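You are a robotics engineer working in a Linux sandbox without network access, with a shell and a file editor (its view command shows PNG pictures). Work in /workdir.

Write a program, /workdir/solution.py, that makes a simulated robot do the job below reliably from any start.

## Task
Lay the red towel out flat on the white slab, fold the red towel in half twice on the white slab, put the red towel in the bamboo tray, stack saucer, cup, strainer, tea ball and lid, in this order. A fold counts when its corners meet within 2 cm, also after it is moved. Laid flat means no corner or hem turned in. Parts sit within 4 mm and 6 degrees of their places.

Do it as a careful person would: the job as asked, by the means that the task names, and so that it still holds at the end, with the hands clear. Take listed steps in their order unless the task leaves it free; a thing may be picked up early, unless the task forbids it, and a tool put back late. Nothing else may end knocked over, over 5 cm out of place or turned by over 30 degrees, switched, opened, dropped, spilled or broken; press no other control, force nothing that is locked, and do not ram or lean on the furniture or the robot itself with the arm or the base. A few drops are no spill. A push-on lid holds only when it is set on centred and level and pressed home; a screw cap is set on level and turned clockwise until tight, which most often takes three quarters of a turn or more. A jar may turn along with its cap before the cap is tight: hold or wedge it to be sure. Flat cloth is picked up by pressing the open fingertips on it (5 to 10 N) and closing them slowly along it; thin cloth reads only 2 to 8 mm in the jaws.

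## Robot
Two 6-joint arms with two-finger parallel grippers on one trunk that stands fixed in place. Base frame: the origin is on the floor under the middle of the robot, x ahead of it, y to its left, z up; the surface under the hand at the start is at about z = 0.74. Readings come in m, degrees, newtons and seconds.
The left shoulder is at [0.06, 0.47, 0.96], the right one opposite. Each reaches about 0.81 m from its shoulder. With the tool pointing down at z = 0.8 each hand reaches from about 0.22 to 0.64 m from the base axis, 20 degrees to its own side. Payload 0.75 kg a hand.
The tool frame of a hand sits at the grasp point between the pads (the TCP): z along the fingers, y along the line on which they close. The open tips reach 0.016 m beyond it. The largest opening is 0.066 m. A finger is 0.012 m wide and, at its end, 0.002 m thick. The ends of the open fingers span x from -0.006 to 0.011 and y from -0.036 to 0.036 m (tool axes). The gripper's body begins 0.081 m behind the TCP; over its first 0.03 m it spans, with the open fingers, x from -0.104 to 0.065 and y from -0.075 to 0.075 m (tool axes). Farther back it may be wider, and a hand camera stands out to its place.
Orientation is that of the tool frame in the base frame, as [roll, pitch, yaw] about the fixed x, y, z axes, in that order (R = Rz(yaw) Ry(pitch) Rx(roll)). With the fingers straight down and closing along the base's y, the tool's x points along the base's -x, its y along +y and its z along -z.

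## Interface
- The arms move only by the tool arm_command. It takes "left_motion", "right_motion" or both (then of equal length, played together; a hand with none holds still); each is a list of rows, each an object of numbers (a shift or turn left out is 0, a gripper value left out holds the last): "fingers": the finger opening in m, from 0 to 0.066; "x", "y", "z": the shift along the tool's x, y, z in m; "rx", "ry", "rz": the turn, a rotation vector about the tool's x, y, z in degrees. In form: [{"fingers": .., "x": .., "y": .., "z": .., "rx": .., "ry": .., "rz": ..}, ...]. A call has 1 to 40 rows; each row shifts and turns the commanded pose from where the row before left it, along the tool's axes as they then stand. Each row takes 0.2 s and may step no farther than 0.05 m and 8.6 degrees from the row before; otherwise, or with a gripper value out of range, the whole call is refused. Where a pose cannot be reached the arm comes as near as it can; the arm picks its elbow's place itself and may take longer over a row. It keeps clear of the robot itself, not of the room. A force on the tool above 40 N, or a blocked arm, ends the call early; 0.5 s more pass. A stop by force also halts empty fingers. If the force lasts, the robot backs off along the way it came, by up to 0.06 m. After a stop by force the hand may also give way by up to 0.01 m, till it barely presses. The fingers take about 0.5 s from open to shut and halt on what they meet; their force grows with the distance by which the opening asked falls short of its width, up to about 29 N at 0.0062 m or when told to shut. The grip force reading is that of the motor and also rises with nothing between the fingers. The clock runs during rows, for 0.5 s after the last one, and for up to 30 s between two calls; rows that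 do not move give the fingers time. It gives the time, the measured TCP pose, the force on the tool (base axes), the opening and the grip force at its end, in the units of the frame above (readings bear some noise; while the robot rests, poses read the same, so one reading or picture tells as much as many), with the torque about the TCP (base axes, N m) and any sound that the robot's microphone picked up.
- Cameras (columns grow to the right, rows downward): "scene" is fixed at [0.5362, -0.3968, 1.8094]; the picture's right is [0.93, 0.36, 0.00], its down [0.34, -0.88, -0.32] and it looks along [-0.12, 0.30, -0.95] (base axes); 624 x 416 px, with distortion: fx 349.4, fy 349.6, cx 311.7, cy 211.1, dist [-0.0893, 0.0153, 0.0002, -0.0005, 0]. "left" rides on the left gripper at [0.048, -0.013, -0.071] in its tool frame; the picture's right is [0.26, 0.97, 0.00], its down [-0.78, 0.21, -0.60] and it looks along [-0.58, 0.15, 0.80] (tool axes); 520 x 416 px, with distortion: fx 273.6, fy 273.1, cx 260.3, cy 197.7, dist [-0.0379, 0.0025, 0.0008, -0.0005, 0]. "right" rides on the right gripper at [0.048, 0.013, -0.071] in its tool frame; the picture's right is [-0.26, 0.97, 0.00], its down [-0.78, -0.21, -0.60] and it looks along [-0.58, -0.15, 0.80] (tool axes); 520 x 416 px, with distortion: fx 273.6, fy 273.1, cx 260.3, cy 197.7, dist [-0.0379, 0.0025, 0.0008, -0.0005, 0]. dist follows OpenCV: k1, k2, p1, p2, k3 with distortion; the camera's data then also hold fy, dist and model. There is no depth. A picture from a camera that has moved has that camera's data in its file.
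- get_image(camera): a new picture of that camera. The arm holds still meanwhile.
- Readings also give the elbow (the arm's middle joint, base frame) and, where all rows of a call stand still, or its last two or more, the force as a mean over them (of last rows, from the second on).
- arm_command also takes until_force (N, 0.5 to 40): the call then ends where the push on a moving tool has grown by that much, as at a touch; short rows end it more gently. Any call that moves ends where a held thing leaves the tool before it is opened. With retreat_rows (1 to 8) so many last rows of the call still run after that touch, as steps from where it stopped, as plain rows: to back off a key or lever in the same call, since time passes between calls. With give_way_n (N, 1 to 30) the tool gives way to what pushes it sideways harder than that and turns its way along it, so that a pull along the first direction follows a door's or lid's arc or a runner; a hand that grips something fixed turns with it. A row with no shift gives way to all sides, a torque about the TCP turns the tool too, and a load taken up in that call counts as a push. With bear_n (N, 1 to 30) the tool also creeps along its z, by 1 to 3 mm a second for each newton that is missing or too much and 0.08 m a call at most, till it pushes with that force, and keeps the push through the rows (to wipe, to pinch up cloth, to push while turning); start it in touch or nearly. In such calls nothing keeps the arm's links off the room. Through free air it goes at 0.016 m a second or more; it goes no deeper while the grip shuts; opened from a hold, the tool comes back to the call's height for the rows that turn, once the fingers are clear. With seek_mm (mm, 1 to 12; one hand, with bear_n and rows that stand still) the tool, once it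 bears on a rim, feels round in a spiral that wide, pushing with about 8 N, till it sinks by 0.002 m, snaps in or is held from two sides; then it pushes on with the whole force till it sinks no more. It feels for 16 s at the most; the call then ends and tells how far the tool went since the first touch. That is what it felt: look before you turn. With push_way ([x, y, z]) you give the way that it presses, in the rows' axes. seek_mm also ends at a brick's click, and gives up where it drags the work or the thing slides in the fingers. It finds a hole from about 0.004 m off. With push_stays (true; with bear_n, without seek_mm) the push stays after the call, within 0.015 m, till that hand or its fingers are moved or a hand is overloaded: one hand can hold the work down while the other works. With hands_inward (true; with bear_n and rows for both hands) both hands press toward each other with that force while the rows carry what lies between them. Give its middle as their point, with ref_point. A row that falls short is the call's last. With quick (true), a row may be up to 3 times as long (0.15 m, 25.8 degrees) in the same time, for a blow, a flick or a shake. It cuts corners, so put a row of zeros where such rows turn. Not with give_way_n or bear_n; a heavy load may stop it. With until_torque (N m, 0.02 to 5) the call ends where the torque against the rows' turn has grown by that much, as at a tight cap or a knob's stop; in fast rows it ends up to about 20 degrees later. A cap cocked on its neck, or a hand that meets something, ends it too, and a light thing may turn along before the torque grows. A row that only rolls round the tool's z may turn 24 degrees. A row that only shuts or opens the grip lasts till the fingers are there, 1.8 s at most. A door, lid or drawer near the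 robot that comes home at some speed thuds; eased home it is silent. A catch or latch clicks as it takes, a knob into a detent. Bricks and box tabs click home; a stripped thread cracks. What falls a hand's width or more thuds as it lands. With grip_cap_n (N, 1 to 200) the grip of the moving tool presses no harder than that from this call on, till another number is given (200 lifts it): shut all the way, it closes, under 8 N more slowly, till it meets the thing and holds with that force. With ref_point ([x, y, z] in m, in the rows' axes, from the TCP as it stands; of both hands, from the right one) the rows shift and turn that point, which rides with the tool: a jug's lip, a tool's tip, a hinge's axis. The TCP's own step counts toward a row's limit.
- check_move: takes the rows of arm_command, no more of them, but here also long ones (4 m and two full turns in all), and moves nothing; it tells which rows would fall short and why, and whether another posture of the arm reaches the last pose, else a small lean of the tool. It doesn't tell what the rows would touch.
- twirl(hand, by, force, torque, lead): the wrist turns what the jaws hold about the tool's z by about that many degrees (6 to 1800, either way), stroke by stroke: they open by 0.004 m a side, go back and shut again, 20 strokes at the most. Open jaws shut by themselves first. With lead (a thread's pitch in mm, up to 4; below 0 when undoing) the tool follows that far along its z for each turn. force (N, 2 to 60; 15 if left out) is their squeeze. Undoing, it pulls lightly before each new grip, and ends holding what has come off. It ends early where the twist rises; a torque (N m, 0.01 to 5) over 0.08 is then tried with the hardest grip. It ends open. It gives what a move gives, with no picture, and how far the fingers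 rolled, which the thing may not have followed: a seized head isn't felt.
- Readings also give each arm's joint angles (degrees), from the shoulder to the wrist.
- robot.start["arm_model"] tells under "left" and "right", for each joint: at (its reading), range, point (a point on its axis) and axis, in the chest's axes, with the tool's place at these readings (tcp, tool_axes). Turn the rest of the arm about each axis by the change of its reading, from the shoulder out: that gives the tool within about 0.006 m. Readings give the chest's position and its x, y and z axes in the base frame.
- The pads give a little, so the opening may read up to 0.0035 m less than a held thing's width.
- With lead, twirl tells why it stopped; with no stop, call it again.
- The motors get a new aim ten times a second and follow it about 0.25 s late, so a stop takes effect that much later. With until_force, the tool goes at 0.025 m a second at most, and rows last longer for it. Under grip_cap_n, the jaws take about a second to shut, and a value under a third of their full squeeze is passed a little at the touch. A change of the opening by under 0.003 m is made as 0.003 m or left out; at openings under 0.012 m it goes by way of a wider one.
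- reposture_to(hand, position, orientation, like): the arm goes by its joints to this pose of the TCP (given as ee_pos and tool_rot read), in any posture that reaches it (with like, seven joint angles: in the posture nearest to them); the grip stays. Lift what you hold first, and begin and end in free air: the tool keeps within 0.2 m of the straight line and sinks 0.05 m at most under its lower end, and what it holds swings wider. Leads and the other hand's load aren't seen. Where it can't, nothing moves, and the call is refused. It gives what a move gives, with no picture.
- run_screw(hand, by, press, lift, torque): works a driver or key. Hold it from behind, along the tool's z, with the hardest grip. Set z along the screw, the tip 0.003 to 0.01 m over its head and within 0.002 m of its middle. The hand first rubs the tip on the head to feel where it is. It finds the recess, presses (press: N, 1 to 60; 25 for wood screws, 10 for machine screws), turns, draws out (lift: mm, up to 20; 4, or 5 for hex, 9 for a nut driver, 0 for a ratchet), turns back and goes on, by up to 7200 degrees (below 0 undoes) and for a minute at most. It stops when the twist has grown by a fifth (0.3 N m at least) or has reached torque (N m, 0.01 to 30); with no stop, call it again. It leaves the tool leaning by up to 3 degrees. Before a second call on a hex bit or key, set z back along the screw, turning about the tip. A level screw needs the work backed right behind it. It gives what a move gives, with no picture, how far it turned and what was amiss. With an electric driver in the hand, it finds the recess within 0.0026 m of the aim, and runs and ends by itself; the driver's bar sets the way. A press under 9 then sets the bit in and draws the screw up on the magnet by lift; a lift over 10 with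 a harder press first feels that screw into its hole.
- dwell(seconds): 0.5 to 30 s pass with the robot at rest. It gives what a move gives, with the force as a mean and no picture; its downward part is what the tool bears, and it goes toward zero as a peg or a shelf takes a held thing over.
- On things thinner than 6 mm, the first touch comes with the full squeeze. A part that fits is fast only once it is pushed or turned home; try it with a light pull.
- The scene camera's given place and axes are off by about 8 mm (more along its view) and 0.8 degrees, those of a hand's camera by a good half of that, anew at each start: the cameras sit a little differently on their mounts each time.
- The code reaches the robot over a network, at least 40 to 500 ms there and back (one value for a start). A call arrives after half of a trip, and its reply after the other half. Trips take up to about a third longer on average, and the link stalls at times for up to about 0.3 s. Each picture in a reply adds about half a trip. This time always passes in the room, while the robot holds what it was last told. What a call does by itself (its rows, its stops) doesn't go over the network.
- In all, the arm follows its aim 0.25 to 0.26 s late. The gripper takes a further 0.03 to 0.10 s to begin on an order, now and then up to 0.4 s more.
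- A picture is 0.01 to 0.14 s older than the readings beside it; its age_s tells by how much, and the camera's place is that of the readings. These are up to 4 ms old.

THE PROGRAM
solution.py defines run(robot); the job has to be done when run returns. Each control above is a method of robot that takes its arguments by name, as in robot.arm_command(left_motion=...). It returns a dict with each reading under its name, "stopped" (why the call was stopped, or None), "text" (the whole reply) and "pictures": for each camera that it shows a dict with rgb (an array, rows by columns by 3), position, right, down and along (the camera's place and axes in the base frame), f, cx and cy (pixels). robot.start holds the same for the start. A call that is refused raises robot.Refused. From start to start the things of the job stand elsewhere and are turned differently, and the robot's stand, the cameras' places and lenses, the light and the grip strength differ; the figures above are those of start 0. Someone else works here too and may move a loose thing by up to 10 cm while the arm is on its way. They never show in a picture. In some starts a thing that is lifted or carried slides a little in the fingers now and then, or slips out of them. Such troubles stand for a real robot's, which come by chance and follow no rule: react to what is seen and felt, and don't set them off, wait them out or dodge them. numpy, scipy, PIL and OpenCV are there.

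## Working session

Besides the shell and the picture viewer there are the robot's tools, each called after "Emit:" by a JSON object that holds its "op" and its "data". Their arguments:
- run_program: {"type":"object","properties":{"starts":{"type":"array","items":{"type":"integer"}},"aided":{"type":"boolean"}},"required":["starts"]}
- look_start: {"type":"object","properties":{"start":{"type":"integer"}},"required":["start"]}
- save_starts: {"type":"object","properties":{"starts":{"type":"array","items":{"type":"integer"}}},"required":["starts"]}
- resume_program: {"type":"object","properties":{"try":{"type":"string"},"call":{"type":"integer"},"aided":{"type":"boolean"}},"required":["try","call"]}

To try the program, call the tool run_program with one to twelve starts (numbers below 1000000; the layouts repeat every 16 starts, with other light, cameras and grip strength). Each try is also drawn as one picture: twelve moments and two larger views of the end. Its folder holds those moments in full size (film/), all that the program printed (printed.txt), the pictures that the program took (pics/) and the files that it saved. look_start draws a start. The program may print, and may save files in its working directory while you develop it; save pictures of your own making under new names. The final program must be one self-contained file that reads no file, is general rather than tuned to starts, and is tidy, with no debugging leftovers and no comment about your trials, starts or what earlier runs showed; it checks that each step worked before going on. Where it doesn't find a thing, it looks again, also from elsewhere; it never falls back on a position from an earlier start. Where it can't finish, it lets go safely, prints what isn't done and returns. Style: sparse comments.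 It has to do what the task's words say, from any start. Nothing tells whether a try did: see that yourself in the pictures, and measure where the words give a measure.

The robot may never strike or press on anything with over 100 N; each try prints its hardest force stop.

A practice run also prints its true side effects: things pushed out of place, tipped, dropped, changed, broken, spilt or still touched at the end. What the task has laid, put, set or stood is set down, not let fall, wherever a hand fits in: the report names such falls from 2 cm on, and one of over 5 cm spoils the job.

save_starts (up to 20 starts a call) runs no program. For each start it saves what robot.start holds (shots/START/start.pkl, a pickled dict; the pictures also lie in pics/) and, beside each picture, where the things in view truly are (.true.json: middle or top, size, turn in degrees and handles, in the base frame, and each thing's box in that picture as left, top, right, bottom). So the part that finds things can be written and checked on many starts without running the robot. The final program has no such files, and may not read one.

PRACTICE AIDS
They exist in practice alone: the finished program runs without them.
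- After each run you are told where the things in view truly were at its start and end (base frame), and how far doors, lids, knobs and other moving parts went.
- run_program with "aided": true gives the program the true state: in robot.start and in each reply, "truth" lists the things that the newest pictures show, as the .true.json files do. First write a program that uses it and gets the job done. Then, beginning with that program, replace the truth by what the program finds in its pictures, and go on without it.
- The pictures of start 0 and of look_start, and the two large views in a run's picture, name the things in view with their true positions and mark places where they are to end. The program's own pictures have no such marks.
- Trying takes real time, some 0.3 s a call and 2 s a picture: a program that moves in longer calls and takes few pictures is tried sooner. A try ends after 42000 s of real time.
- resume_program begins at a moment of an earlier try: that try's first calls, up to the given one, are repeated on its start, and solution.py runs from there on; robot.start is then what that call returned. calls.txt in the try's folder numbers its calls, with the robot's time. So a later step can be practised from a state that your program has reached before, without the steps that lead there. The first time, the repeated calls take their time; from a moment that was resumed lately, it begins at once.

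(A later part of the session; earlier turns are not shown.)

```bash
cd /workdir && T=raised,hang,touch,shut,down python3 d3.py 172 | cut -c1-150; grep -n "def layers" -A16 src/dev.py
```

```text
== raised x [ 172.  173. -170. -168.] y [67. 68. 74. 75.] z [5. 2. 2. 7.] all [340, 341, 349, 342, 347, 350, 344, 346, 347, 348, 346]
   172s67   174  174 -164 -150 |    63   62   87   94 |     4    1    1    7 | 340  hands [1, -55, 39] [1, 48, 37] 0.0028 0.0042
   172s68   171  166 -170 -167 |    69   70   72   72 |     8    1    1   16 | 341  hands [-1, -53, 38] [-5, 45, 37] 0.0035 0.0035
   172s69   173  178 -167 -171 |    66   70   70   68 |     3    1    1    1 | 349  hands [3, -57, 38] [1, 44, 34] 0.0029 0.0036
   172s72   163  168 -174 -174 |    70   72   68   68 |     3    1    1    3 | 342  hands [-1, -56, 33] [-5, 46, 44] 0.0037 0.0044
   172s74   171  170 -176 -174 |    69   70   66   67 |     3    1    1   13 | 347  hands [-1, -57, 30] [0, 47, 36] 0.0028 0.0032
   172s74   179  175 -171 -165 |    66   64   81   81 |     8    6    2   10 | 350  hands [-1, -55, 35] [3, 45, 31] 0.0028 0.0038
   172s75   173  173 -172 -170 |    70   70   74   75 |     3    1    2    3 | 344  hands [-1, -55, 31] [-2, 44, 37] 0.0038 0.0043
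   172s76   176  172 -169 -165 |    69   72   73   74 |     5    1    5    8 | 346  hands [2, -54, 36] [4, 45, 30] 0.0036 0.0043
   172s77   169  175 -169 -172 |    67   69   77   76 |     9    4    1    3 | 347  hands [-2, -58, 32] [0, 40, 33] 0.0029 0.0041
   172s78   175  179 -168 -168 |    60   61   77   74 |     3    2    1    7 | 348  hands [-1, -56, 35] [3, 43, 35] 0.004 0.004
   172s79   173  175 -171 -171 |    69   67   72   73 |     2    1    1   11 | 346  hands [0, -55, 33] [1, 44, 33] 0.0032 0.004
== hang x [-296. -306. -310. -321.] y [27. 17. 70. 91.] z [58. 56. 53. 72.] all [33, 47, 25, 22, 463, 114, 38, 20, 46, 55, 453, 23, 34]
   172s67  -278 -300 -300 -306 |    68   64   65   79 |    41   35   36   55 | 33  hands [-292, -56, 222] [-292, 47, 225] 0.0028 0.0038
   172s68  -287 -302 -299 -328 |    67   65   57   73 |    38   42   38   61 | 47  hands [-291, -52, 222] [-292, 46, 224] 0.0032 0.003
   172s69  -287 -306 -305 -307 |    70   73   74   76 |    42   36   44   56 | 25  hands [-294, -56, 221] [-292, 48, 223] 0.0025 0.0029
   172s72  -295 -310 -308 -313 |    53   54   46   62 |    37   31   33   47 | 22  hands [-296, -58, 224] [-294, 46, 222] 0.0035 0.0037
   172s72  -335 -337 -340 -349 |  -171 -216  172  206 |   245   83   49  274 | 463  hands [-331, -174, 272] [-332, 174, 273] 0.0023 0.0023
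   172s74  -316 -300 -307 -346 |    51  -20  -40   58 |    40    3    9   53 | 114  hands [-294, -55, 223] [-294, 46, 222] 0.0024 0.0021
   172s74  -296 -302 -314 -328 |    82   68   68   72 |    45   40   38   61 | 38  hands [-294, -57, 223] [-295, 46, 225] 0.0024 0.0032
   172s75  -290 -303 -305 -298 |    65   55   56   65 |    39   39   38   54 | 20  hands [-289, -54, 223] [-291, 46, 224] 0.0034 0.004
   172s76  -280 -301 -313 -324 |    68   70   64   73 |    40   38   40   55 | 46  hands [-293, -54, 221] [-293, 47, 224] 0.0032 0.0036
   172s77  -267 -287 -292 -310 |    58   75   64   87 |    40   36   38   56 | 55  hands [-291, -54, 221] [-291, 46, 221] 0.0029 0.0034
   172s77  -332 -340 -352 -333 |  -183 -200  185  203 |    67  272  259   65 | 453  hands [-330, -172, 273] [-330, 171, 274] 0.0024 0.0022
   172s78  -288 -293 -294 -309 |    61   67   52   63 |    38   34   33   46 | 23  hands [-291, -56, 223] [-289, 44, 222] 0.0036 0.0036
   172s79  -294 -295 -298 -321 |    60   65   50   71 |    38   33   35   50 | 34  hands [-293, -55, 222] [-290, 48, 221] 0.0029 0.0034
== touch x [-181. -198. -203. -187.] y [ 41.  26.  84. 102.] z [ 9. 13. 13. 18.] all [25, 23, 19, 22, 444, 109, 30, 15, 17, 33, 429, 18, 25]
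   172s67  -188 -200 -201 -182 |    88   83   89  101 |     1    4    4    7 | 25  hands [-79, -43, 93] [-80, 50, 93] 0.0028 0.0038
   172s68  -193 -195 -201 -186 |    67   66   64   76 |     1    7    8   20 | 23  hands [-80, -53, 100] [-78, 47, 94] 0.003 0.003
   172s69  -186 -204 -201 -199 |    84   82   81   81 |     1    1    3    5 | 19  hands [-83, -57, 91] [-81, 45, 95] 0.0025 0.0029
   172s72  -172 -192 -194 -182 |    72   69   67   79 |     1    1    2    6 | 22  hands [-74, -53, 96] [-77, 44, 98] 0.0035 0.0037
   172s72  -108 -198 -232 -130 |  -166 -214  173  209 |   100    9   11  128 | 444  hands [-109, -169, 126] [-114, 176, 132] 0.0023 0.0023
   172s74  -185 -242 -246 -194 |    87   -1   -3   86 |     1    1    1   12 | 109  hands [-78, -47, 95] [-80, 43, 99] 0.0024 0.0021
   172s74  -176 -198 -202 -184 |    91   71   75   81 |     1    1    5    9 | 30  hands [-77, -52, 97] [-80, 46, 96] 0.0024 0.0032
   172s75  -196 -205 -208 -200 |    74   67   69   74 |     1    6    8    7 | 15  hands [-82, -55, 96] [-85, 46, 93] 0.0034 0.004
   172s76  -198 -205 -205 -197 |    83   81   85   88 |     1    1   10   14 | 17  hands [-89, -55, 89] [-84, 46, 95] 0.0032 0.0034
   172s77  -172 -190 -194 -181 |    63   86   79   95 |     1    1    6    4 | 33  hands [-82, -54, 96] [-81, 47, 95] 0.0029 0.0034
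   172s77  -194 -128 -133 -185 |  -165 -199  186  207 |     1  131  109    4 | 429  hands [-119, -172, 134] [-120, 175, 132] 0.0024 0.0022
   172s78  -195 -208 -213 -206 |    73   73   68   72 |     1    1    2   12 | 18  hands [-88, -54, 99] [-87, 46, 97] 0.0036 0.0036
   172s79  -189 -207 -210 -199 |    79   71   65   78 |     1    1    1   12 | 25  hands [-78, -55, 91] [-84, 49, 96] 0.0029 0.0032
== shut x [-158. -172. -176. -169.] y [64. 60. 59. 67.] z [1. 2. 4. 9.] all [20, 15, 23, 30, 16, 15, 36, 19, 25]
   172s68  -158 -163 -171 -156 |    82   81   79   88 |     1    6    8   19 | 20  hands [-554, -340, 289] [2, -3, 8] 0.0659 0.0038
   172s69  -169 -183 -180 -176 |    50   45   45   51 |     1    2    4    4 | 15  hands [-551, -341, 288] [3, 2, 7] 0.0655 0.0036
   172s72  -159 -178 -181 -176 |    43   37   35   48 |     1    1    1    5 | 23  hands [-582, -354, 288] [1, 2, 5] 0.066 0.0048
   172s74  -162 -181 -185 -171 |    70   46   51   57 |     1    1    4    9 | 30  hands [-579, -348, 283] [3, 4, 7] 0.0661 0.0042
   172s75  -154 -164 -169 -165 |    89   84   85   87 |     1    4    7    7 | 16  hands [-552, -340, 286] [2, 0, 4] 0.0657 0.0045
   172s76  -159 -169 -172 -164 |    74   70   74   77 |     1    1    9   13 | 15  hands [-554, -344, 285] [3, 3, 4] 0.066 0.0049
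   172s77  -144 -167 -175 -168 |    56   75   68   83 |     1    1    3    3 | 36  hands [-554, -339, 287] [0, 3, 8] 0.066 0.0036
   172s78  -165 -178 -184 -182 |    60   59   57   59 |     1    1    1   10 | 19  hands [-556, -337, 287] [-3, 0, 10] 0.066 0.0033
   172s79  -153 -169 -171 -166 |    54   44   37   50 |     1    1    1   13 | 25  hands [-552, -340, 286] [1, 5, 11] 0.0659 0.0038
== down x [-109. -115. -115. -110.] y [58. 55. 54. 60.] z [ 7. 11. 15. 18.] all [19, 10, 20, 22, 8, 13, 20, 17, 17]
   172s68  -120 -120 -124 -114 |    68   68   65   72 |     7   14   16   25 | 19  hands [-1003, -192, 289] [65, 2, 12] 0.0659 0.0041
   172s69  -110 -120 -117 -113 |    51   48   48   52 |     7    8   10   10 | 10  hands [-1000, -230, 288] [71, 0, 11] 0.0655 0.004
   172s72  -104 -108 -106  -96 |    44   47   45   61 |     7    9   10   12 | 20  hands [-1030, -251, 288] [75, -3, 10] 0.066 0.0046
   172s74  -108 -119 -121 -109 |    68   49   54   58 |     7    7   13   17 | 22  hands [-1000, -181, 283] [71, 0, 12] 0.0661 0.0038
   172s75  -108 -111 -112 -109 |    76   74   75   76 |     7   12   14   15 | 8  hands [-1001, -205, 286] [72, 5, 11] 0.0657 0.0043
   172s76  -103 -107 -107 -102 |    67   65   69   71 |     7    8   15   18 | 13  hands [-1005, -193, 285] [75, 3, 13] 0.066 0.0039
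   172s77  -120 -122 -125 -124 |    44   46   37   54 |     7   21   25   24 | 20  hands [-999, -225, 287] [67, 3, 13] 0.066 0.0038
   172s78  -121 -126 -127 -126 |    46   46   44   44 |     8   12   23   24 | 17  hands [-1014, -186, 287] [65, 3, 13] 0.066 0.0036
   172s79   -89  -99 -100  -94 |    59   52   47   56 |     7    8   10   19 | 17  hands [-1004, -219, 286] [71, 3, 15] 0.0659 0.004
127:def layers(rig, tag, origin, yaw, fresh=True):
128-    if not rig.robot.start.get('truth') and not rig.seen.get('truth'): return
129-    if fresh: rig.look(None, tag)
130-    t = truth(rig, reply=rig.seen)
131-    if not t: return print('  ', tag, 'hidden')
132-    c = mine(rig, t['own_corners']); A = np.array([direction(yaw), direction(yaw + 90), UP]).T
133-    f = lambda p: ((p - at(origin, rig.table)) @ A * 1000).round().astype(int).tolist()
134-    d = lambda a, b: round(np.linalg.norm(c[a] - c[b]) * 1000)
135-    print(tag, 't=%.0f' % rig.last['clock'], 'pairs', d(0, 1), d(2, 3), 'cross', d(0, 3), d(1, 2), 'all', max(d(a, b) for a in range(4) for b in range(4)), f(c), *(['hands', f(rig.left.tip), f(rig.right.tip), rig.left.gap, rig.right.gap] if fresh else []))
136-    return max(v for v in (d(0, 1), d(2, 3), d(0, 3), d(1, 2), 1) if v < 300)
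137-def close_look(rig, tag, middle, yaw, width):
138-    spots = {h: at(middle + 0.015 * direction(yaw) + h.side * max(width / 2, 0.1) * direction(yaw + 90), rig.table + 0.09) for h in rig.hands}
139-    rig.go({h: (h.goal[0], h.ease(h.goal[0], tool(yaw)), OPEN) for h in rig.hands}, turn=7)
140-    rig.go({h: (p, h.ease(p, tool(yaw)), OPEN) for h, p in spots.items()}, rest=1)
141-    for h in rig.hands: rig.look(h, tag)
142-def pile(rig, tag, yaw, fresh=True):
143-    if not rig.robot.start.get('truth') and not rig.seen.get('truth'): return
```

```bash
cd /workdir && cat hp.py; python3 hp.py 172_start72:freed,before,shut 172_start78:freed,before,shut 172_start79:freed,before,shut
```

```text
import pickle,cv2,sys,os
from mont import mont
ims=[];lab=[]
for a in sys.argv[1:]:
    r,ks=a.split(':');D=pickle.load(open(f'runs/{r}/log.pkl','rb'))
    for i,d in enumerate(D['pics']):
        if d['cam']!='scene' and d['tag'] in ks.split(',') or str(i) in ks.split(','):
            im=cv2.imdecode(d['pic']['rgb'],1)[:,:,::-1]
            ims.append((im[::-1,::-1] if d['cam']!='scene' else im[:,52:572]).copy());lab.append('%s #%d %s %s'%(r[:3]+'s'+r[9:],i,d['tag'],d['cam']))
mont(ims,'v/m.png',int(os.environ.get('C',2)),float(os.environ.get('S',1)),labels=lab)
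```

```bash
cd /workdir && C=3 python3 hp.py 172_start72:freed,before,shut 172_start78:freed,before,shut 172_start79:freed,before,shut
```

```text
(no output)
```

View /workdir/v/m.png

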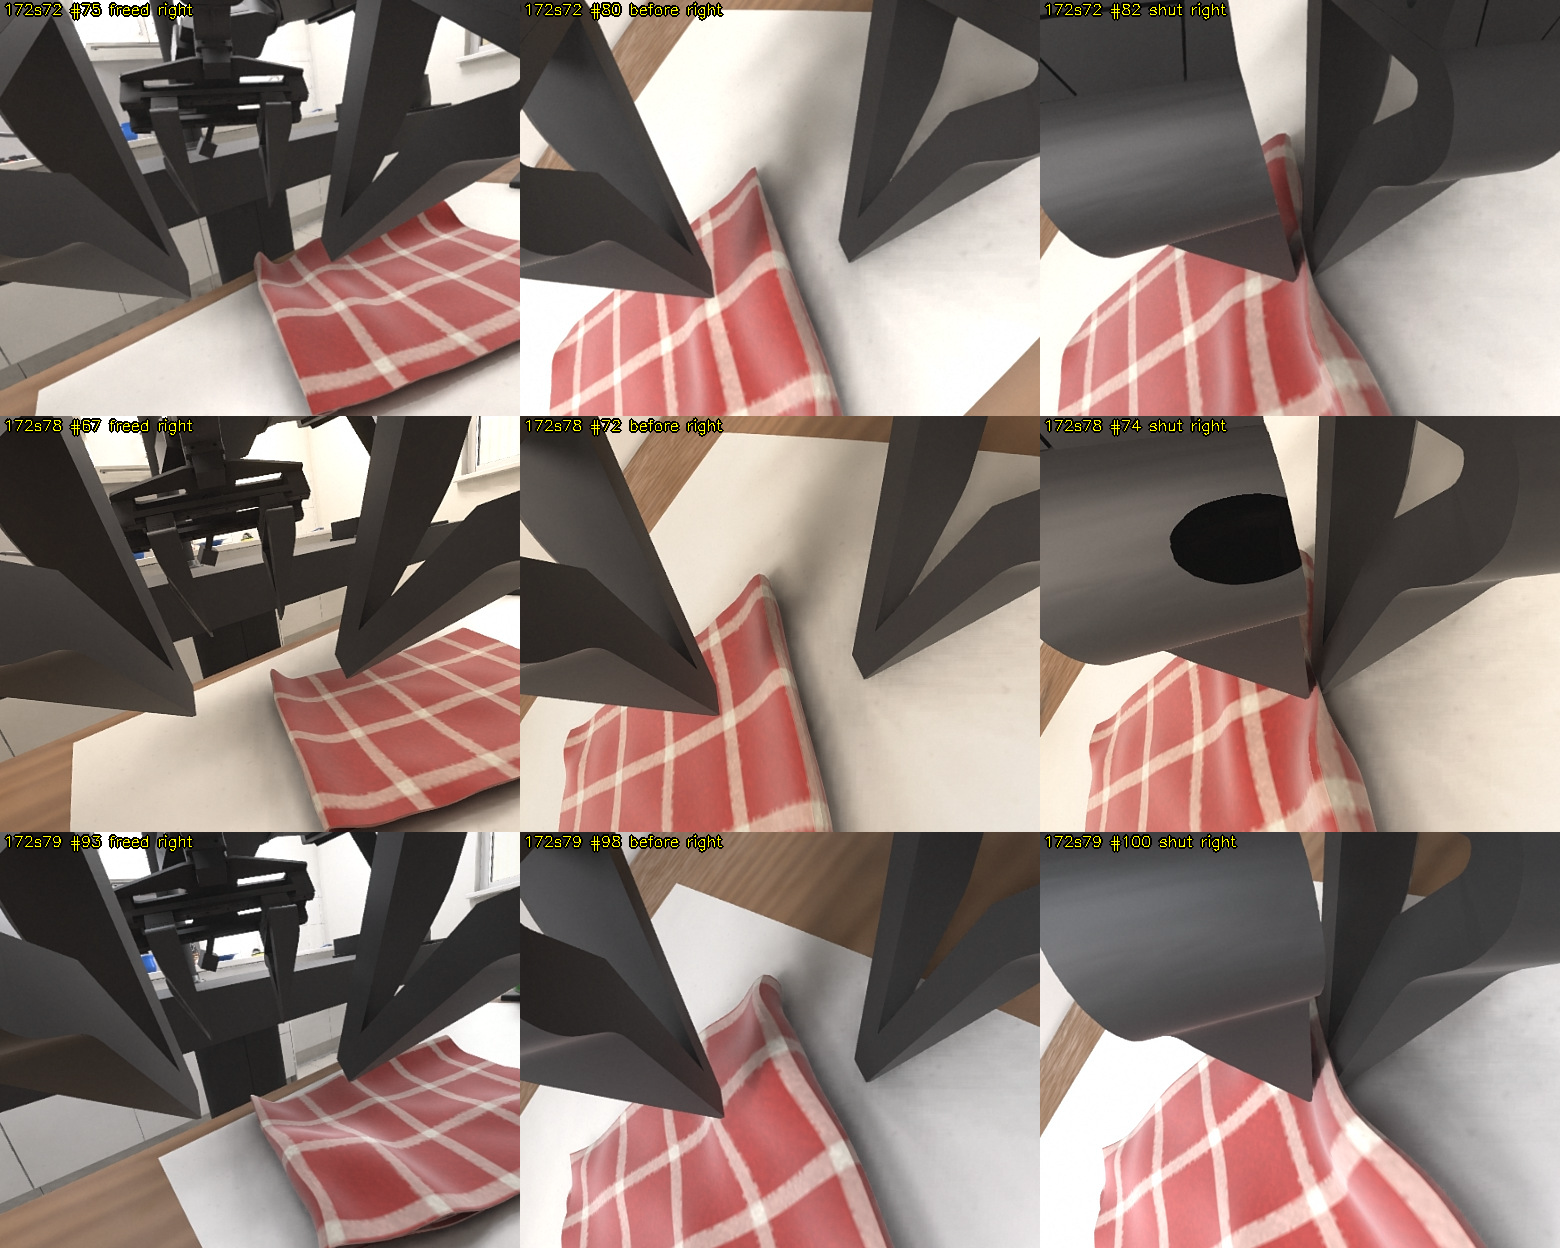

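```bash
cd /workdir && cat src/flat.py
```

```text
# ---------------------------------------------------------------- laying the towel flat

DIAGONAL = float(np.hypot(LONG, SHORT))
BLUNT = np.array([113.0, 120, 120, 113])


def lane(rig):
    """Where the middle between the hands keeps clear of the tea things."""
    return min(rig.slab[1] - 0.02, rig.border - 0.25, 0.02)


def near_hem(rig):
    return max(rig.slab[0] - 0.195, 0.275)


def end_of(rig, top, way):
    """The cloth's farthest point that way with room for a hand, and the way into the cloth from there."""
    cloth = top.points
    free = cloth[has_room(rig, cloth)]
    if not len(free):
        raise Slip
    point = free[np.argmax(free @ way)]
    return point, unit(cloth[np.linalg.norm(cloth - point, axis=1) < 0.045].mean(0) - point)


def straddling(rig, h, p, inward):
    """A pose with the fingertips level, on both sides of the line from p inward as nearly as the arm can."""
    p = at(p, rig.table)
    off = wrap(heading(inward) - h.bearing(p), 180)
    for share in np.linspace(1, 0, 10):
        yaw = h.bearing(p) + share * off
        tilt = h.tilt_for(p, yaw)
        if tilt is not None and abs(tilt) <= (20 if share else 46):
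            return p, tool(yaw, tilt)
    raise Slip


def take_open_corner(rig, top):
    """Grips a corner that lies open to view. Gives the hand, or None."""
    def handy(c, h):
        return has_room(rig, c.point) and dist(c.point + BITE * c.inward, h.shoulder) < 0.69

    for guess in [c for c in find_corners(top) if handy(c, nearer_hand(rig, c.point))][:3]:
        h = nearer_hand(rig, guess.point)
        park(rig, [other(rig, h)])
        for c in find_corners(hover(rig, {h: guess.point + BITE * guess.inward})[h]):
            if c.flaw < 1.2 and handy(c, h):
                if pinch(rig, {h: straddling(rig, h, c.point + (BITE + c.ear / 2) * c.inward, c.inward)}):
                    return h
                let_go(rig, [h])
                break


def take_end(rig, h, guess, way):
    """Grips the cloth at its farthest point that way."""
    for bite in (BITE, BITE + 0.01, BITE + 0.02):
        for _ in range(4):
            point, inward = end_of(rig, hover(rig, {h: guess})[h], way)
            guess, moved = point, dist(point, guess)
            if moved < 0.03:
                break
        print('   end', point[:2], from_corner(rig, point)) #D
        if pinch(rig, {h: straddling(rig, h, point + bite * inward, inward)}):
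            return
        let_go(rig, [h])
    raise Slip


def take_near_end(rig, top):
    way = unit([-1.0, -0.2, 0])
    point = end_of(rig, top, way)[0]
    h = nearer_hand(rig, point)
    park(rig, [other(rig, h)])
    take_end(rig, h, point, way)
    return h


def take_top_layer(rig, top):
    """Grips the top layer near the packet's open corner. Gives the hand, or None."""
    point, inward = end_of(rig, top, direction(30))
    spot = point + 0.056 * inward
    h, in_tray = nearer_hand(rig, spot), rig.slab[1] - spot[1] > 0.33
    return h if Ridge(rig, spot, h.bearing(spot) - 90, {h: 0.0}).peel(0.004 + 0.006 * in_tray) else None


def hang_length(rig, h):
    """How far the towel hangs down from this hand, as the other hand sees it."""
    watcher = other(rig, h)
    rig.go({watcher: carry(watcher, [0.36, 0.4 * watcher.side, rig.table + 0.24], 35, -100 * watcher.side)})
    view, drops = rig.look(watcher), np.arange(0.1, 0.5, 0.003)
    pixels = view.pixels(h.tip - drops[:, None, None] * UP + np.arange(-0.12, 0.12, 0.003)[:, None] * direction(0))
    red = (redness(sample(view.rgb.astype(np.float32), pixels) / view.white) > 0.25) & view.within(pixels)
    patches, count = ndimage.label(ndimage.binary_dilation(ndimage.binary_opening(red), iterations=3))
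    return drops[(patches == 1 + np.bincount(patches.ravel())[1:].argmax()).any(1)].max() if count else 0.3


def trail(rig, h):
    """Lets the towel hang out from the hand, and draws its tail out on the table. Gives its length, the tail's likely place and its way."""
    near = np.array([nearest_x(rig) + 0.02, min(-0.14 * h.side, rig.border - 0.06), rig.table])
    far = at([near[0] + 0.235, min(near[1] + 0.3 * h.side, rig.border - 0.08)], rig.table)
    draw(rig, [{h: carry(h, p, tilt)} for p, tilt in ((at(h.tip, max(h.tip[2], rig.table + 0.15)), 15),
                                                      (at((h.tip + near) / 2, rig.table + 0.47), 35), (near + 0.49 * UP, 45))])
    length = np.clip(hang_length(rig, h) + 0.02, 0.22, DIAGONAL - BITE)
    print('  hangs %.3f' % length, lowest(rig, h)) #D
    draw(rig, [{h: carry(h, near + share * (far - near) + (length - sunk) * UP, tilt)} for share, sunk, tilt in
               ((0, -0.02, 45), (0.32, 0.025, 40), (0.74, 0.1, 35), (1, 0.18, 30))], step=0.02)
    return length, near + np.interp(length, (0.22, 0.35), (0.55, 0.37)) * (far - near), unit(near - far)


def abreast(rig, x, height, width, tilt):
    return {h: carry(h, [x, lane(rig) + h.side * width / 2, rig.table + height], tilt, -50 * h.side) for h in rig.hands}


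def stretch(rig, height, least, most, by_way_of=()):
    """Draws the towel taut between the hands. Gives their distance."""
    x = nearest_x(rig) + 0.275
    raised = {h: carry(h, at(h.tip, max(h.tip[2], rig.table + 0.14)), 10) for h in rig.hands}
    draw(rig, [raised] + [abreast(rig, x - back, height + rise, least, tilt) for back, rise, tilt in (*by_way_of, (0, 0, 35))], step=0.025)
    for width in np.arange(least + 0.02, most + 0.001, 0.02):
        draw(rig, [abreast(rig, x, height, width, 35)], step=0.006, free=False)
        if width - dist(rig.left.tip, rig.right.tip) > 0.014:
            break
    print('  taut %.3f' % dist(rig.left.tip, rig.right.tip), held_corners(rig)) #D
    return dist(rig.left.tip, rig.right.tip)


def swing_down(rig, x, height, width):
    """Swings the towel that hangs from this height onto the table so that it trails, and draws it toward the robot up to x."""
    draw(rig, [abreast(rig, x + 0.24, height + rise, width, 35) for rise in (0.015, 0)], rest=4)
    draw(rig, [abreast(rig, x + ahead, height - drop, width, tilt) for ahead, drop, tilt in
               ((0.31, -0.003, 35), (0.375, -0.006, 35), (0.26, 0.055, 30), (0.165, 0.145, 20), (0.115, 0.2, 15))], step=0.15, turn=20, quick=True)
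    draw(rig, [abreast(rig, x + ahead, low, width + 0.004, tilt) for ahead, low, tilt in ((0.05, 0.04, 10), (0, 0.013, 3))], step=0.018)


def take_diagonal(rig, h):
    """Hung up by any point, the towel has a corner lowest. The hands take that in turn till they hold a diagonal, and lay it down."""
    for turn in range(6):
        length, tail, way = trail(rig, h)
        if length < 0.32:
            put_down_at = carry(h, at(h.tip, rig.table + 0.03))
            draw(rig, [{h: put_down_at}])
            let_go(rig, [h])
            tail = end_of(rig, stand_back(rig), way)[0]
            h = nearer_hand(rig, tail - [0, 0.08 * h.side, 0])
            take_end(rig, h, tail, way)
            continue
        take_end(rig, other(rig, h), tail, way)
        width = stretch(rig, 0.27, 0.34 if length > 0.4 else 0.26, 0.44, ((0.19, -0.06, 20), (0.25, 0.03, 25)))
        draw(rig, [abreast(rig, nearest_x(rig) + ahead, height, width - 0.01, tilt) for ahead, height, tilt in
                   ((0.315, 0.23, 35), (0.235, 0.16, 30), (0.075, 0.05, 10), (0.015, 0.015, 0))], step=0.02)
        if width > DIAGONAL - 0.06 - 0.012 * turn:
            return
        let_go(rig, [h])
        park(rig, [h])
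        h = other(rig, h)
    raise Slip


def peak_way(h):
    return unit([1.0, 0.6 * h.side, 0])


def take_long_edge(rig):
    """Laid down by its diagonal the towel has two peaks. The stripes tell the upper one, which the hand on its side takes."""
    top = overview(rig)
    middle = at((rig.left.tip + rig.right.tip) / 2, top.origin[2])
    grain = top.grain(middle + np.mgrid[0.05:0.125:0.002, -0.045:0.045:0.002, 0:1].reshape(3, -1).T)[0]
    peaks = {h: end_of(rig, top, peak_way(h))[0] for h in rig.hands}
    h = min(peaks, key=lambda h: abs(wrap(grain - heading(peaks[h] - other(rig, h).tip), 90)))
    let_go(rig, [h])
    take_end(rig, h, peaks[h], peak_way(h))


def lay_out(rig):
    swing_down(rig, near_hem(rig) + 0.025, 0.297, stretch(rig, 0.33, 0.28, 0.38) - 0.011)
    let_go(rig, rig.hands)


def sweep(rig, h, origin, yaw, pin, path, gap):
    """One hand holds the towel down at pin while this one's fingertips graze it along the same threads.

    Places are (way from origin toward yaw, way to this hand's side, height)."""
    holder = other(rig, h)

    def pose(hand, place, lift=0.0):
        p = at(origin + place[0] * direction(yaw) + place[1] * direction(yaw + 90 * h.side), rig.table + place[2] + lift)
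        p[:2] = max(p[0], 0.272), min(p[1], rig.border - 0.035)
        if hand is holder:
            return p, hand.lean(p, 0.3 * hand.bearing(p) - 63 * hand.side, 30), gap if pin[0] == 0 else 0.036
        along_hem = path[0][0] == path[1][0]
        R = tool(yaw - 90 * h.side, np.interp(place[1], (0.04, 0.19), (25, -10))) if along_hem else tool(yaw + 25 * h.side)
        return p, h.ease(p, R, 2), gap

    rig.go({holder: pose(holder, pin, 0.08), h: pose(h, path[0], 0.08)})
    rig.go({holder: pose(holder, pin), h: pose(h, path[0], 0.012)}, step=0.014, free=False)
    rig.go({holder: pose(holder, pin)}, rest=1, press=9)
    rig.go({h: [pose(h, place) for place in path]}, step=0.012, free=False)
    print('  swept', h.name, len(path), ((holder.tip - pose(holder, pin)[0]) * 1000).round(1), ((h.tip - h.goal[0]) * 1000).round(1)) #D
    rig.go({holder: pose(holder, pin, 0.08), h: pose(h, path[-1], 0.08)})


def sweep_out(rig, sheet, k, height):
    """Sweeps along the long hem over corner k, out over the left (4) or right side (5), or out over the near hem (6)."""
    print('  HEM', k) #D
    if k < 4:
        side = 3 if k in (0, 3) else 1
        (middle, way), inside, end = sheet.lines[side], 0.026 * (2 - side), LONG / 2 + max(sheet.lack[side], 0) / 2 + 0.01
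        if side == 1:
            middle, way = sheet.lines[3][0] - sheet.depth * direction(heading(sheet.lines[3][1]) - 90), sheet.lines[3][1]
        sweep(rig, rig.hands[k // 2], middle, heading(way) - 90, (inside, -0.13, 0), [(inside, 0.02 * side, height), (inside, end, height)], 0.036)
    elif k < 6:
        sweep(rig, rig.hands[k - 4], sheet.middle, sheet.yaw, (0, -0.12, 0), [(0, 0.06, height), (0, LONG / 2 + sheet.waist[1] / 2, height)], OPEN)
    else:
        (middle, way), start = sheet.lines[3], min(2 * (SHORT - sheet.depth) + 0.028, 0.09)
        sweep(rig, other(rig, nearer_hand(rig, middle)), middle, heading(way) - 90, (-0.026, -0.012, 0), [(start - SHORT, 0, height), (0.005 - SHORT, 0, height)], 0.06)


def inward_at(points, k):
    return unit(unit(points[k - 1] - points[k]) + unit(points[k - 3] - points[k]))


def close_corners(rig, guesses, pairs=((0, 3), (1, 2))):
    """Where the corners lie as seen from close by, and their angles: a curled or tucked one is blunt."""
    points, angles = guesses.copy(), np.full(4, 180.0)
    for pair in pairs:
        tops = hover(rig, {h: guesses[k] + 0.015 * inward_at(guesses, k) for h, k in zip(rig.hands, pair)})
        for h, k in zip(rig.hands, pair):
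            for line in sorted(tops[h].outlines(), key=len)[-1:]:
                end = int(np.argmin(line @ inward_at(guesses, k) + (np.linalg.norm(line - guesses[k], axis=1) > 0.045)))
                meeting = Corner(tops[h], line, end).point
                points[k] = meeting if dist(meeting, line[end]) < 0.02 else line[end]
                angles[k] = ndimage.minimum_filter1d(angles_of(line, 24), 11, mode='wrap')[end]
    t = truth(rig, reply=rig.seen); c = t and mine(rig, t['own_corners']) #D
    print('   angles', angles.round().tolist(), t and [((d - p) * 1000).round().astype(int).tolist() for p in points for d in [min(c, key=lambda d: dist(d, p))]]) #D
    return points, angles


def iron(rig, points, pair):
    """Strokes two corners flat with the outer fingertips, and bends them back against their curl."""
    def poses(*path):
        goals = {}
        for h, k in zip(rig.hands, pair):
            inward = inward_at(points, k)
            R = h.ease(points[k], tool(heading(inward) + 90 * h.side))
            goals[h] = [(at(points[k] + (inside + gap / 2) * inward, rig.table + height), R, gap) for inside, height, gap in path]
        return goals

    rig.go(poses((0.04, 0.06, 0.05), (0.04, 0.012, 0.05)))
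    rig.settle(rig.hands)
    rig.go(poses((0.024, 0.006, 0.05), (0.012, 0.003, 0.05), (0.005, 0.001, 0.05)), step=0.006, free=False)
    print('   iron', [((h.tip - h.goal[0]) * 1000).round(1) for h in rig.hands]) #D
    rig.go(poses((0.005, 0, 0.05), (0.005, 0, 0.05), (0.015, 0, 0.04)), press=2.5)
    rig.go(poses((0.015, 0.05, 0.04)), step=0.015)


def unskew(rig, points, skew):
    """Draws the towel out along its shorter diagonal, which is 2 * skew short of the one from the far left corner."""
    ends = dict(zip(rig.hands, (1, 3) if skew > 0 else (0, 2)))

    def poses(out, height):
        spots = {h: points[k] + 0.032 * inward_at(points, k) + out * unit(points[k] - points[k - 2]) for h, k in ends.items()}
        return {h: (*carry(h, at(p, rig.table + height)), 0.012) for h, p in spots.items()}

    for height, step in ((0.06, 0.03), (0.012, 0.03), (0, 0.005)):
        rig.go(poses(0, height), step=step, free=height > 0)
    rig.go(poses(0, 0), rest=1, press=3)
    before = dist(rig.left.tip, rig.right.tip)
    for out in abs(skew) / 2 + np.arange(0.001, 0.012, 0.0012):
        rig.go(poses(out, 0), step=0.002, rest=1, press=3)
        if dist(rig.left.tip, rig.right.tip) - before > abs(skew) + 0.002:
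            break
    print('   drawn %.1f of %.1f' % ((dist(rig.left.tip, rig.right.tip) - before) * 1000, out * 2000)); rig.look(None, 'drawn'); skew_now(rig, 'held', None) #D
    rig.go({h: (h.tip + 0.06 * UP,) for h in rig.hands}, step=0.015)


def square_up(rig, sheet):
    """Slides the towel to where both hands can work on it. Gives it as it lies then."""
    middle, yaw, _ = edge_between(*sheet.corners[[0, 3]])
    goal = at([near_hem(rig) + SHORT, lane(rig)], middle[2])
    if abs(yaw) > 11:
        slide(rig, (middle, yaw), (goal, 0.0), {h: (-0.11, 0.13 * h.side) for h in rig.hands})
        return Sheet(stand_back(rig))
    return pull(rig, sheet, goal - middle) if dist(middle, goal) > 0.035 else sheet


def onto_slab(rig, sheet):
    if abs(sheet.yaw) > 11 or abs(sheet.middle[0] - near_hem(rig) - SHORT / 2) > 0.035:
        sheet = square_up(rig, sheet)
    for _ in range(2):
        spots = (sheet.corners - rig.slab) @ about_z(rig.slab_yaw)
        room = at(np.array(SLAB) / 2 - 0.004, 1)
        shift = np.maximum(-room - spots.min(0), 0) + np.minimum(room - spots.max(0), 0)
        shift[1] = min(shift[1], rig.border - 0.015 - sheet.corners[:, 1].max())
        if np.linalg.norm(shift) > 0.007:
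            sheet = pull(rig, sheet, shift)
    return sheet


def lies_open(points, angles):
    short = np.tile([SHORT, LONG], 2) - np.linalg.norm(points - np.roll(points, -1, 0), axis=1)
    print('   short', (short * 1000).round()) #D
    return np.all(angles <= BLUNT) and short.max() < 0.013


def touch_up(rig, sheet):
    """Irons the corners of a towel that lies nearly flat, and draws it square. Gives the corners and their angles."""
    points, angles = close_corners(rig, sheet.corners)
    if np.all(angles <= BLUNT + [0, 18, 18, 0]):
        iron(rig, points, (1, 2))
        points, angles = close_corners(rig, points, ((1, 2), (0, 3)))
    if lies_open(points, angles):
        iron(rig, points, (0, 3))
        for pulls_left in (2, 1, 0):
            points, angles = close_corners(rig, points)
            skew = (dist(points[0], points[2]) - dist(points[1], points[3])) / 2
            skew_now(rig, 'shear', skew) #D
            if abs(skew) < 0.0035 or not pulls_left:
                break
            unskew(rig, points, skew)
    return points, angles


def smooth(rig):
    """Sweeps out the worst corner or side, ever closer to the table, for as long as that helps. Gives the flat towel's corners, or None."""
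    before, vain, patience, last = np.full(7, np.inf), np.zeros(7, int), [1, 2, 2, 1, 1, 1, 2], None
    for steps_left in range(9, -1, -1):
        sheet = Sheet(stand_back(rig))
        if sheet.share < (0.58 if last is None else 0.68) or abs(sheet.lack[3]) > 0.1:
            break
        sheet = onto_slab(rig, sheet) if sheet.share > 0.955 else square_up(rig, sheet)
        flaws = np.maximum(sheet.lack, 0) + 0.5 * sheet.dents
        faults = np.r_[flaws + np.roll(flaws, 1) + 0.001 * np.maximum(sheet.angles - 105, 0), [2 * sheet.waist[1]] * 2, 8 * (SHORT - 0.006 - sheet.depth)]
        if sheet.share > 0.955 and sheet.lack.max() < 0.025 and sheet.dents.max() < 0.022 and max(sheet.waist) < 0.013:
            points, angles = touch_up(rig, sheet)
            if lies_open(points, angles):
                overview(rig) #D
                return points
            if any(angles[k] > BLUNT[k] and vain[k] + (k == last) >= patience[k] for k in range(4)):
                break
            faults[:4] += 0.06 * (angles > BLUNT)
        if last is not None:
            vain[last] += faults[last] > 0.8 * before[last]
        worth = faults * [0.7, 1, 1, 0.7, 1, 1, 1] * (vain < patience) * 0.7 ** vain
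        last, before = int(worth.argmax()), faults
        if worth[last] < 0.45 * faults.max() or vain.sum() > 3 or not steps_left:
            break
        sweep_out(rig, sheet, last, 0.0008 if vain[last] else 0.002)


def turn_over(rig, sheet, folded=False):
    """Lays the towel out anew by its far hem. Folds and pleats fall out, and what was tucked under comes to lie on top."""
    points = close_corners(rig, sheet.corners, [(0, 3)])[0]
    ridge = across(rig, *(points[k] + 0.034 * unit(points[j] - points[k]) for k, j in ((0, 1), (3, 2))))
    print('TURN') #D
    if folded:
        ridge.tighten(-0.015)
        if not ridge.peel(0.002):
            raise Slip
    else:
        ridge.take()
    ridge.lead([(0, 0.04, 0), (-0.03, 0.15, 20), (-0.06, 0.25, 40)], 0.022)
    ridge.lay([0.348, lane(rig)], 180.0, 0.23, (52, 31, 20, ROLL))
    ridge.release()


def strip_in(top):
    """The towel, if it lies folded once."""
    box = box_of(top)
    side = max(box[1] - box[0], box[2] - box[1], key=np.linalg.norm)
    strip = Sheet(top, STRIP, wrap(heading(side) + 115, 180) - 25)
    return strip if 0.85 < strip.share < 1.2 and np.abs(strip.lack).max() < 0.045 else None


def flatten(rig, folded):
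    top = stand_back(rig)
    strip = folded and strip_in(top)
    if strip:
        if abs(strip.yaw) > 15:
            strip = turn_strip(rig, strip, at([near_hem(rig) + 0.15, lane(rig)], rig.table), 0.0)
        turn_over(rig, strip, True)
    elif Sheet(top).share < 0.9 or not folded:
        take_diagonal(rig, folded and take_top_layer(rig, top) or take_open_corner(rig, top) or take_near_end(rig, top))
        take_long_edge(rig)
        lay_out(rig)
    for turns_left in range(3, -1, -1):
        corners = smooth(rig)
        if corners is not None:
            return corners
        sheet = Sheet(stand_back(rig))
        if sheet.share < 0.66 or abs(sheet.lack[3]) > 0.07 or not turns_left:
            raise Slip
        turn_over(rig, square_up(rig, sheet))
```

```bash
cd /workdir && cat src/tea.py
```

```text
# ---------------------------------------------------------------- stacking the tea things

OVERVIEWS = [(0.25, 0.3, 0), (0.42, 0.24, 0), (0.4, 0.42, -30), (0.27, 0.16, 0), (0.5, 0.36, 0), (0.28, 0.44, 0)]
STAND = (0.185, 0.095)      # front of the robot's platform, and its top over the table


def hide(view, points):
    pixels = view.pixels(points)
    pixels = pixels[pixels[:, 0] > -1e3]
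    if len(pixels) > 2:
        cv2.fillConvexPoly(view.clear, cv2.convexHull(pixels.round().astype(np.int32)), 0)


def look_past(rig, h):
    """A view with the fingers masked as they stand, and with them what they hold, which is measured anew."""
    view = rig.look(h)
    tip, R = h.pose
    ends = np.array([[(x, y, z) for x in xs for y in (-0.001, thick)] for xs, thick, z in (((-0.007, 0.007), 0.003, 0.001), ((-0.028, 0.024), 0.034, -0.07))])
    view.clear[:] = 1
    for side in (-1, 1):
        hide(view, tip + (np.linspace(*ends, 15).reshape(-1, 3) + [0, h.gap / 2, 0]) * [1, side, 1] @ R.T)
    if h.load:
        part, foot, axis = h.load[0], tip + R @ h.load[1], R @ h.load[2]
        if part is not BALL:
            fits = [fit_rings([view], part, foot, axis, *doubt) for doubt in ((0.004, 0.0015, 0.2), (0.01, 0.004, 8.0))]
            fit = fits[int(np.nan_to_num(fits[1][2]) > np.nan_to_num(fits[0][2]) + 0.15)]
            if np.linalg.norm(fit[0] - foot) > 0.0025 or fit is fits[1] or not fit[2] > 0.55: print('   in hand', ((fit[0] - foot) * 1000).round(1), np.degrees(fit[1] - axis).round(1), np.round([f[2] for f in fits], 2), h.gap, off_truth(rig, part, *fit[:2])) #D
            if fit[2] > 0.5:
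                foot, axis = fit[:2]
                h.load = (part, R.T @ (foot - tip), R.T @ axis)
        hide(view, np.concatenate([foot + z * axis + (part.radius + 0.001) * ROUND @ upright(axis).T for z in (0, part.rings[0, 1])]))
    return view


def room(rig, h, tip, R, gap, but):
    """Least distance from the hand in this pose to the tea things, the table and the robot's platform."""
    centres, radii = h.balls(tip, R, gap)
    gaps = [np.hypot(np.maximum(centres[:, 0] - STAND[0], 0), np.maximum(centres[:, 2] - rig.table - STAND[1], 0)) - radii,
            (centres[:, 2] - radii - rig.table - BOARD_TOP)[radii > 0.012]]
    for part in PARTS:
        if part.foot is not None and part not in but:
            aside = np.linalg.norm(centres[:, :2] - part.foot[:2], axis=1) - part.radius
            gaps.append(np.hypot(np.maximum(aside, 0), np.maximum(centres[:, 2] - part.foot[2] - part.height, 0)) - radii)
    return float(np.concatenate(gaps).min())


def under(part):
    return [part] + (under(part.base) if part.base else [])


def seat_of(part):
    return at(part.base.foot, SAUCER.foot[2] + sum(p.seat for p in under(part)))


def gripping(part, foot, axis, yaw, tilt):
    R = upright(axis) @ tool(yaw, tilt)
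    return foot + part.grip[1] * axis + part.grip[2] * R[:, 2], R


def opening(part):
    return min(OPEN, part.grip[0] + 0.02)


def plan_grip(rig, h, part):
    """Yaw and tilt of the grip, and the yaw at the stack, that leave the most room and are nearest to upright."""
    def best_yaw(foot, axis, tilt, but):
        ways = []
        for off in range(-90, 91, 15):
            tip, R = gripping(part, foot, axis, h.bearing(foot) + off, tilt)
            poses = [tip, tip + 0.03 * UP + 0.02 * R[:, 0], tip + 0.06 * UP]
            if all(h.reaches(p, R, 1.5) for p in poses):
                free = min(room(rig, h, p, R, opening(part), but) for p in poses)
                ways.append((min(free, 0.012) + min(free, 0.002) * 4 - 4e-5 * abs(off), h.bearing(foot) + off))
        return max(ways, default=(-1, 0))

    plans = []
    for tilt in range(-9, 50, 3):
        (a, yaw), (b, yaw_there) = best_yaw(part.foot, part.axis, tilt, under(part) if stacked(part, 0.03) else [part]), best_yaw(seat_of(part), UP, tilt, under(part))
        plans.append((a + b - 2e-4 * abs(tilt), yaw, tilt, yaw_there))
    if max(plans)[0] < 0:
        raise Trouble(f'the {part.name} cannot be gripped where it is')
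    return max(plans)[1:]


def stacked(part, within):
    return part.base is not None and part.base.foot is not None and dist(part.foot, part.base.foot) < within


def seated(part, within):
    return stacked(part, within) and part.axis[2] > np.cos(np.radians(5)) and abs(part.foot[2] - seat_of(part)[2]) < 0.0035


def has(h, part):
    return -0.0055 < h.gap - part.grip[0] < 0.0025


def move(rig, h, path, **options):
    """Raises Slip if the hand loses its load on the way."""
    for _ in range(2):
        played = rig.go({h: path}, **options)
        if h.load and not has(h, h.load[0]):
            raise Slip
        if played or not h.load:
            break
        path = path[-2:]


def travel(rig, h, tip, R):
    """Up, across over all the tea things, and down."""
    now, R_now = h.goal
    gap, hanging = (None, np.linalg.norm(h.load[1])) if h.load else (OPEN, 0.0)
    height = max([p.foot[2] + p.height for p in PARTS if p.foot is not None] + [rig.table + 0.08]) + hanging + 0.03
    if dist(now, tip) < 0.04 and np.linalg.norm(turn_between(R_now, R)) < 0.3:
        move(rig, h, [(tip, R, gap)], step=0.02, rest=1)
    else:
        move(rig, h, [(at(now, max(now[2], height)), None, gap), (at(tip, max(tip[2], height)), R), (tip, R)], step=0.025, rest=1)


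def likeliest(rig, views, part, centre, half, in_turn=True):
    """The part's foot: on the table or the board, clear of the others, or in its seat if that is ready."""
    taken = [(p.foot, p.radius) for p in PARTS if p.foot is not None and p is not part]
    found = [spot(views, part, centre, (rig.table, rig.table + BOARD_TOP), taken, half)]
    if in_turn and part.base:
        foot, score = spot(views, part, seat_of(part), [seat_of(part)[2]], (), 0.07)
        found += [(foot, score)] * (foot is not None and dist(foot, seat_of(part)) < 0.025)
    if in_turn: print('   spot', part.name, found) #D
    return max(found, key=lambda f: f[1])[0]


def search(rig, h, parts, views=3):
    """Finds these parts in pictures from above."""
    seen = []
    for x, y, yaw in OVERVIEWS[:views]:
        travel(rig, h, np.array([x, y, rig.table + 0.3]), tool(yaw))
        seen.append(look_past(rig, h))
    for part in parts:
        part.foot, part.axis = None, UP
    for part in sorted(parts, key=[SAUCER, CUP, LID, STRAINER, BALL].index):
        part.foot = likeliest(rig, seen, part, (0.5, 0.3), 0.34, len(parts) == 1)


def inspect(rig, h, part, R=None):
    """A close look at the part where it was last seen. Gives the view if it is there, and updates its pose."""
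    for again in range(2):
        inside = part is BALL and stacked(part, 0.02)
        top = part.foot + (STRAINER.height if inside else part.height) * UP
        R = h.lean(top + 0.05 * UP) if R is None else R
        if h.load:
            tip = top + R @ [0.025, 0.08, -0.12]
        else:
            tip = top + R @ ([0.03, 0, -0.12] if part is SAUCER else [0, 0, -0.085] if inside else [0.012, 0, -0.07])
        travel(rig, h, at(tip, max(tip[2], rig.table + 0.18 * bool(h.load))), R)
        view = look_past(rig, h)
        if inside:
            part.foot = ball_in(view, seat_of(part))
            if part.foot is not None: print('   ball', ((part.foot - seat_of(part)) * 1000).round(1), off_truth(rig, part, part.foot, UP)) #D
            return None if part.foot is None else view
        levels = [seat_of(part)[2]] if stacked(part, 0.012) else sorted([rig.table, rig.table + BOARD_TOP], key=lambda z: abs(z - part.foot[2]))
        if part is BALL:
            levels = [rig.table + BOARD_TOP * on_board(view, part.foot)]
        foot, axis, support = measure([view], part, part.foot, levels[:1] if h.load and not again else levels)
        if not support > 0.75 or stacked(part, 0.02): print('   see', part.name, foot, 'tilt %.0f support %.2f' % (np.degrees(np.arccos(axis[2])), support), off_truth(rig, part, foot, axis)) #D
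        if support > 0.58:
            if not (h.load and dist(foot, part.foot) < 0.003):
                part.foot, part.axis = foot, axis
            return view
        guess = likeliest(rig, [view], part, part.foot, 0.15)
        if guess is None or dist(guess, part.foot) < 0.005:
            return None
        part.foot, part.axis = guess, UP


def locate(rig, h, part, R=None):
    for views in (0, 3, 6):
        if views:
            search(rig, h, [part], views)
        view = part.foot is not None and inspect(rig, h, part, R)
        if view:
            return view
    raise Trouble(f'the {part.name} was not found')


def pick(rig, h, part):
    """Grips and lifts the part, and gives the yaw for the hand at the stack; None if it has to be tried again."""
    yaw, tilt, yaw_there = plan_grip(rig, h, part)
    tip, R = gripping(part, part.foot, part.axis, yaw, tilt)
    wide = part.grip[0] > 0.05
    back = 0.02 * wide * unit(R[:, 0] - R[:, 0] @ part.axis * part.axis)
    travel(rig, h, tip + back + (part.height - part.grip[1] + part.grip[2] + 0.02) * part.axis, R)
    foot, _, support = fit_rings([look_past(rig, h)], part, part.foot, part.axis, 0.006, 0.0004, 0.4)
    if not support > 0.5:
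        print('   above', ((foot - part.foot) * 1000).round(1), round(support, 2)) #D
        return None
    tip = gripping(part, foot, part.axis, yaw, tilt)[0]
    rig.go({h: [(None, None, opening(part)), (tip + back, R)]}, step=0.008)
    if wide:
        rig.settle([h], 0.001, 4, 0.002)
        rig.go({h: (tip, R)}, step=0.006)
    rig.settle([h], 0.0015, 5, 0.001 if part is BALL else 0.002)
    rig.settle([h], 0.0022, 8, 0.0016 if part is BALL else 0.0025)
    e = h.tip - tip #D
    rig.fingers([h], 0, grip_cap_n=part.grip[3])
    print('   at grip', (e * 1000).round(1), 'tilt', tilt, 'gap', h.gap, rig.last[h.name + '_grip_force']) #D
    if not has(h, part):
        rig.fingers([h], opening(part))
        rig.go({h: (h.goal[0] + 0.05 * UP,)}, step=0.012)
        return None
    tip, R = h.pose
    pad = R.T @ (foot + part.grip[1] * part.axis - tip) * [1, 0, 1]
    h.load = (part, pad - part.grip[1] * R.T @ part.axis, R.T @ part.axis)
    part.home = foot
    move(rig, h, [(h.goal[0] + 0.03 * UP,)], step=0.01)
    part.foot = None
    return yaw_there


def holding(h, target, yaw):
    """The pose that holds the load level with its foot at target."""
    level = upright(h.goal[1] @ h.load[2]).T @ h.goal[1]
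    R = about_z(np.radians(yaw + 90 - heading(level[:, 1]))) @ level
    return target - R @ h.load[1], R


def place(rig, h, yaw, bias):
    """Lets the held part go just over its seat."""
    part = h.load[0]
    base, mouth = part.base, part.base.height - part.seat

    def over(height):
        return holding(h, seat_of(part) + bias + height * UP, yaw)

    for k in range(4):
        known = base.foot
        if k or dist(h.tip, known) > 0.015:
            locate(rig, h, base, over(0)[1])
        if dist(base.foot, known) > 0.003:
            print('   base moved', ((base.foot - known) * 1000).round(1)) #D
            yaw = yaw + h.bearing(base.foot) - h.bearing(known)
            for p in under(base)[1:]:
                p.foot = p.foot + at(base.foot - known, 0)
        travel(rig, h, *over(mouth + 0.012))
        foot, _, support = fit_rings([look_past(rig, h)], SAUCER, SAUCER.foot, UP, 0.004, 0.0004, 0.4)
        print('   low', ((foot - SAUCER.foot) * 1000).round(1), round(support, 2)) #D
        if not support < 0.15:
            break
        move(rig, h, [(h.goal[0] + 0.04 * UP,)])
    move(rig, h, [over(mouth + 0.004)], step=0.006)
    rig.settle([h], 0.001, 5, 0.002)
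    tip, R = over(0.004 if part is LID else 0.003)
    rim = seat_of(part)[2] + mouth
    tip[2] = {BALL: rim - 0.0125 + 0.012 * abs(R[2, 0]), STRAINER: rim + 0.002 + 0.006 * abs(R[2, 0])}.get(part, tip[2])
    move(rig, h, [(tip, R)], step=0.006)
    rig.settle([h], 0.0008 if part is CUP else 0.0012, 8, 0.002)
    rig.settle([h], 0.002, 6, 0.003)
    print('   down', ((h.tip - over(0)[0]) * 1000).round(1), h.force) #D
    rig.look(h, 'down') #D
    rig.fingers([h], min(OPEN, part.grip[0] + (0.0025 if part is BALL else 0.012)))
    if part is BALL:
        rig.fingers([h], 0.02)
    h.load, part.foot, part.axis = None, seat_of(part), UP
    rig.go({h: (tip + 0.04 * UP,)}, step=0.008)


def set_down(rig, h, spot):
    part = h.load[0]
    travel(rig, h, *holding(h, spot + 0.02 * UP, h.bearing(spot)))
    move(rig, h, [holding(h, spot + 0.001 * UP, h.bearing(spot))], step=0.006)
    rig.settle([h], 0.003, 4, 0.001)
    rig.fingers([h], min(part.grip[0] + 0.014, OPEN))
    h.load, part.foot = None, spot
    rig.go({h: (h.goal[0] + 0.04 * UP,)}, step=0.01)


def stack(rig):
    h = rig.left
    if not CUP.placed:
        search(rig, h, PARTS)
        locate(rig, h, SAUCER)
    vacant = []
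    for part in [p for p in PARTS[1:] if not p.placed]:
        print(part.name, rig.last['clock']) #D
        inward = at(SAUCER.foot - part.base.foot, 0)
        bias = unit(inward) * min(np.linalg.norm(inward), 0.001) * (part is STRAINER)
        for k in range(8):
            view = locate(rig, h, part)
            if part is CUP and stacked(CUP, 0.02):
                foot, _, support = fit_rings([view], SAUCER, SAUCER.foot, UP, 0.005, 0.0004, 0.4)
                SAUCER.foot = foot if support > 0.5 else SAUCER.foot
                print('   cup off', ((CUP.foot - SAUCER.foot) * 1000).round(1), round(support, 2)) #D
                bias = bias - 0.7 * at(CUP.foot - SAUCER.foot, 0) * seated(CUP, 0.004)
            if seated(part, {CUP: 0.0016 if k < 3 else 0.0033, BALL: 0.012}.get(part, 0.004)):
                part.placed = True
                break
            vacant += [part.foot] * (part in (CUP, STRAINER))
            try:
                yaw = pick(rig, h, part)
                spots = [p for p in vacant if all(q.foot is None or dist(p, q.foot) > q.radius + 0.04 for q in PARTS)]
                if yaw is not None and part is BALL and spots:
                    vacant = []     # set down once, the ball rocks onto its flat side and later lands without a leap
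                    set_down(rig, h, min(spots, key=lambda p: dist(p, h.shoulder)))
                    rig.look(h, 'rest0') #D
                    rig.robot.dwell(seconds=20)
                elif yaw is not None:
                    place(rig, h, yaw, bias)
            except Slip:
                print('   SLIP', h.gap, h.tip) #D
                h.load, part.foot, part.axis = None, seat_of(part) if dist(h.tip, seat_of(part)) < 0.02 else None, UP
        else:
            raise Trouble(f'the {part.name} is not in its place')
```

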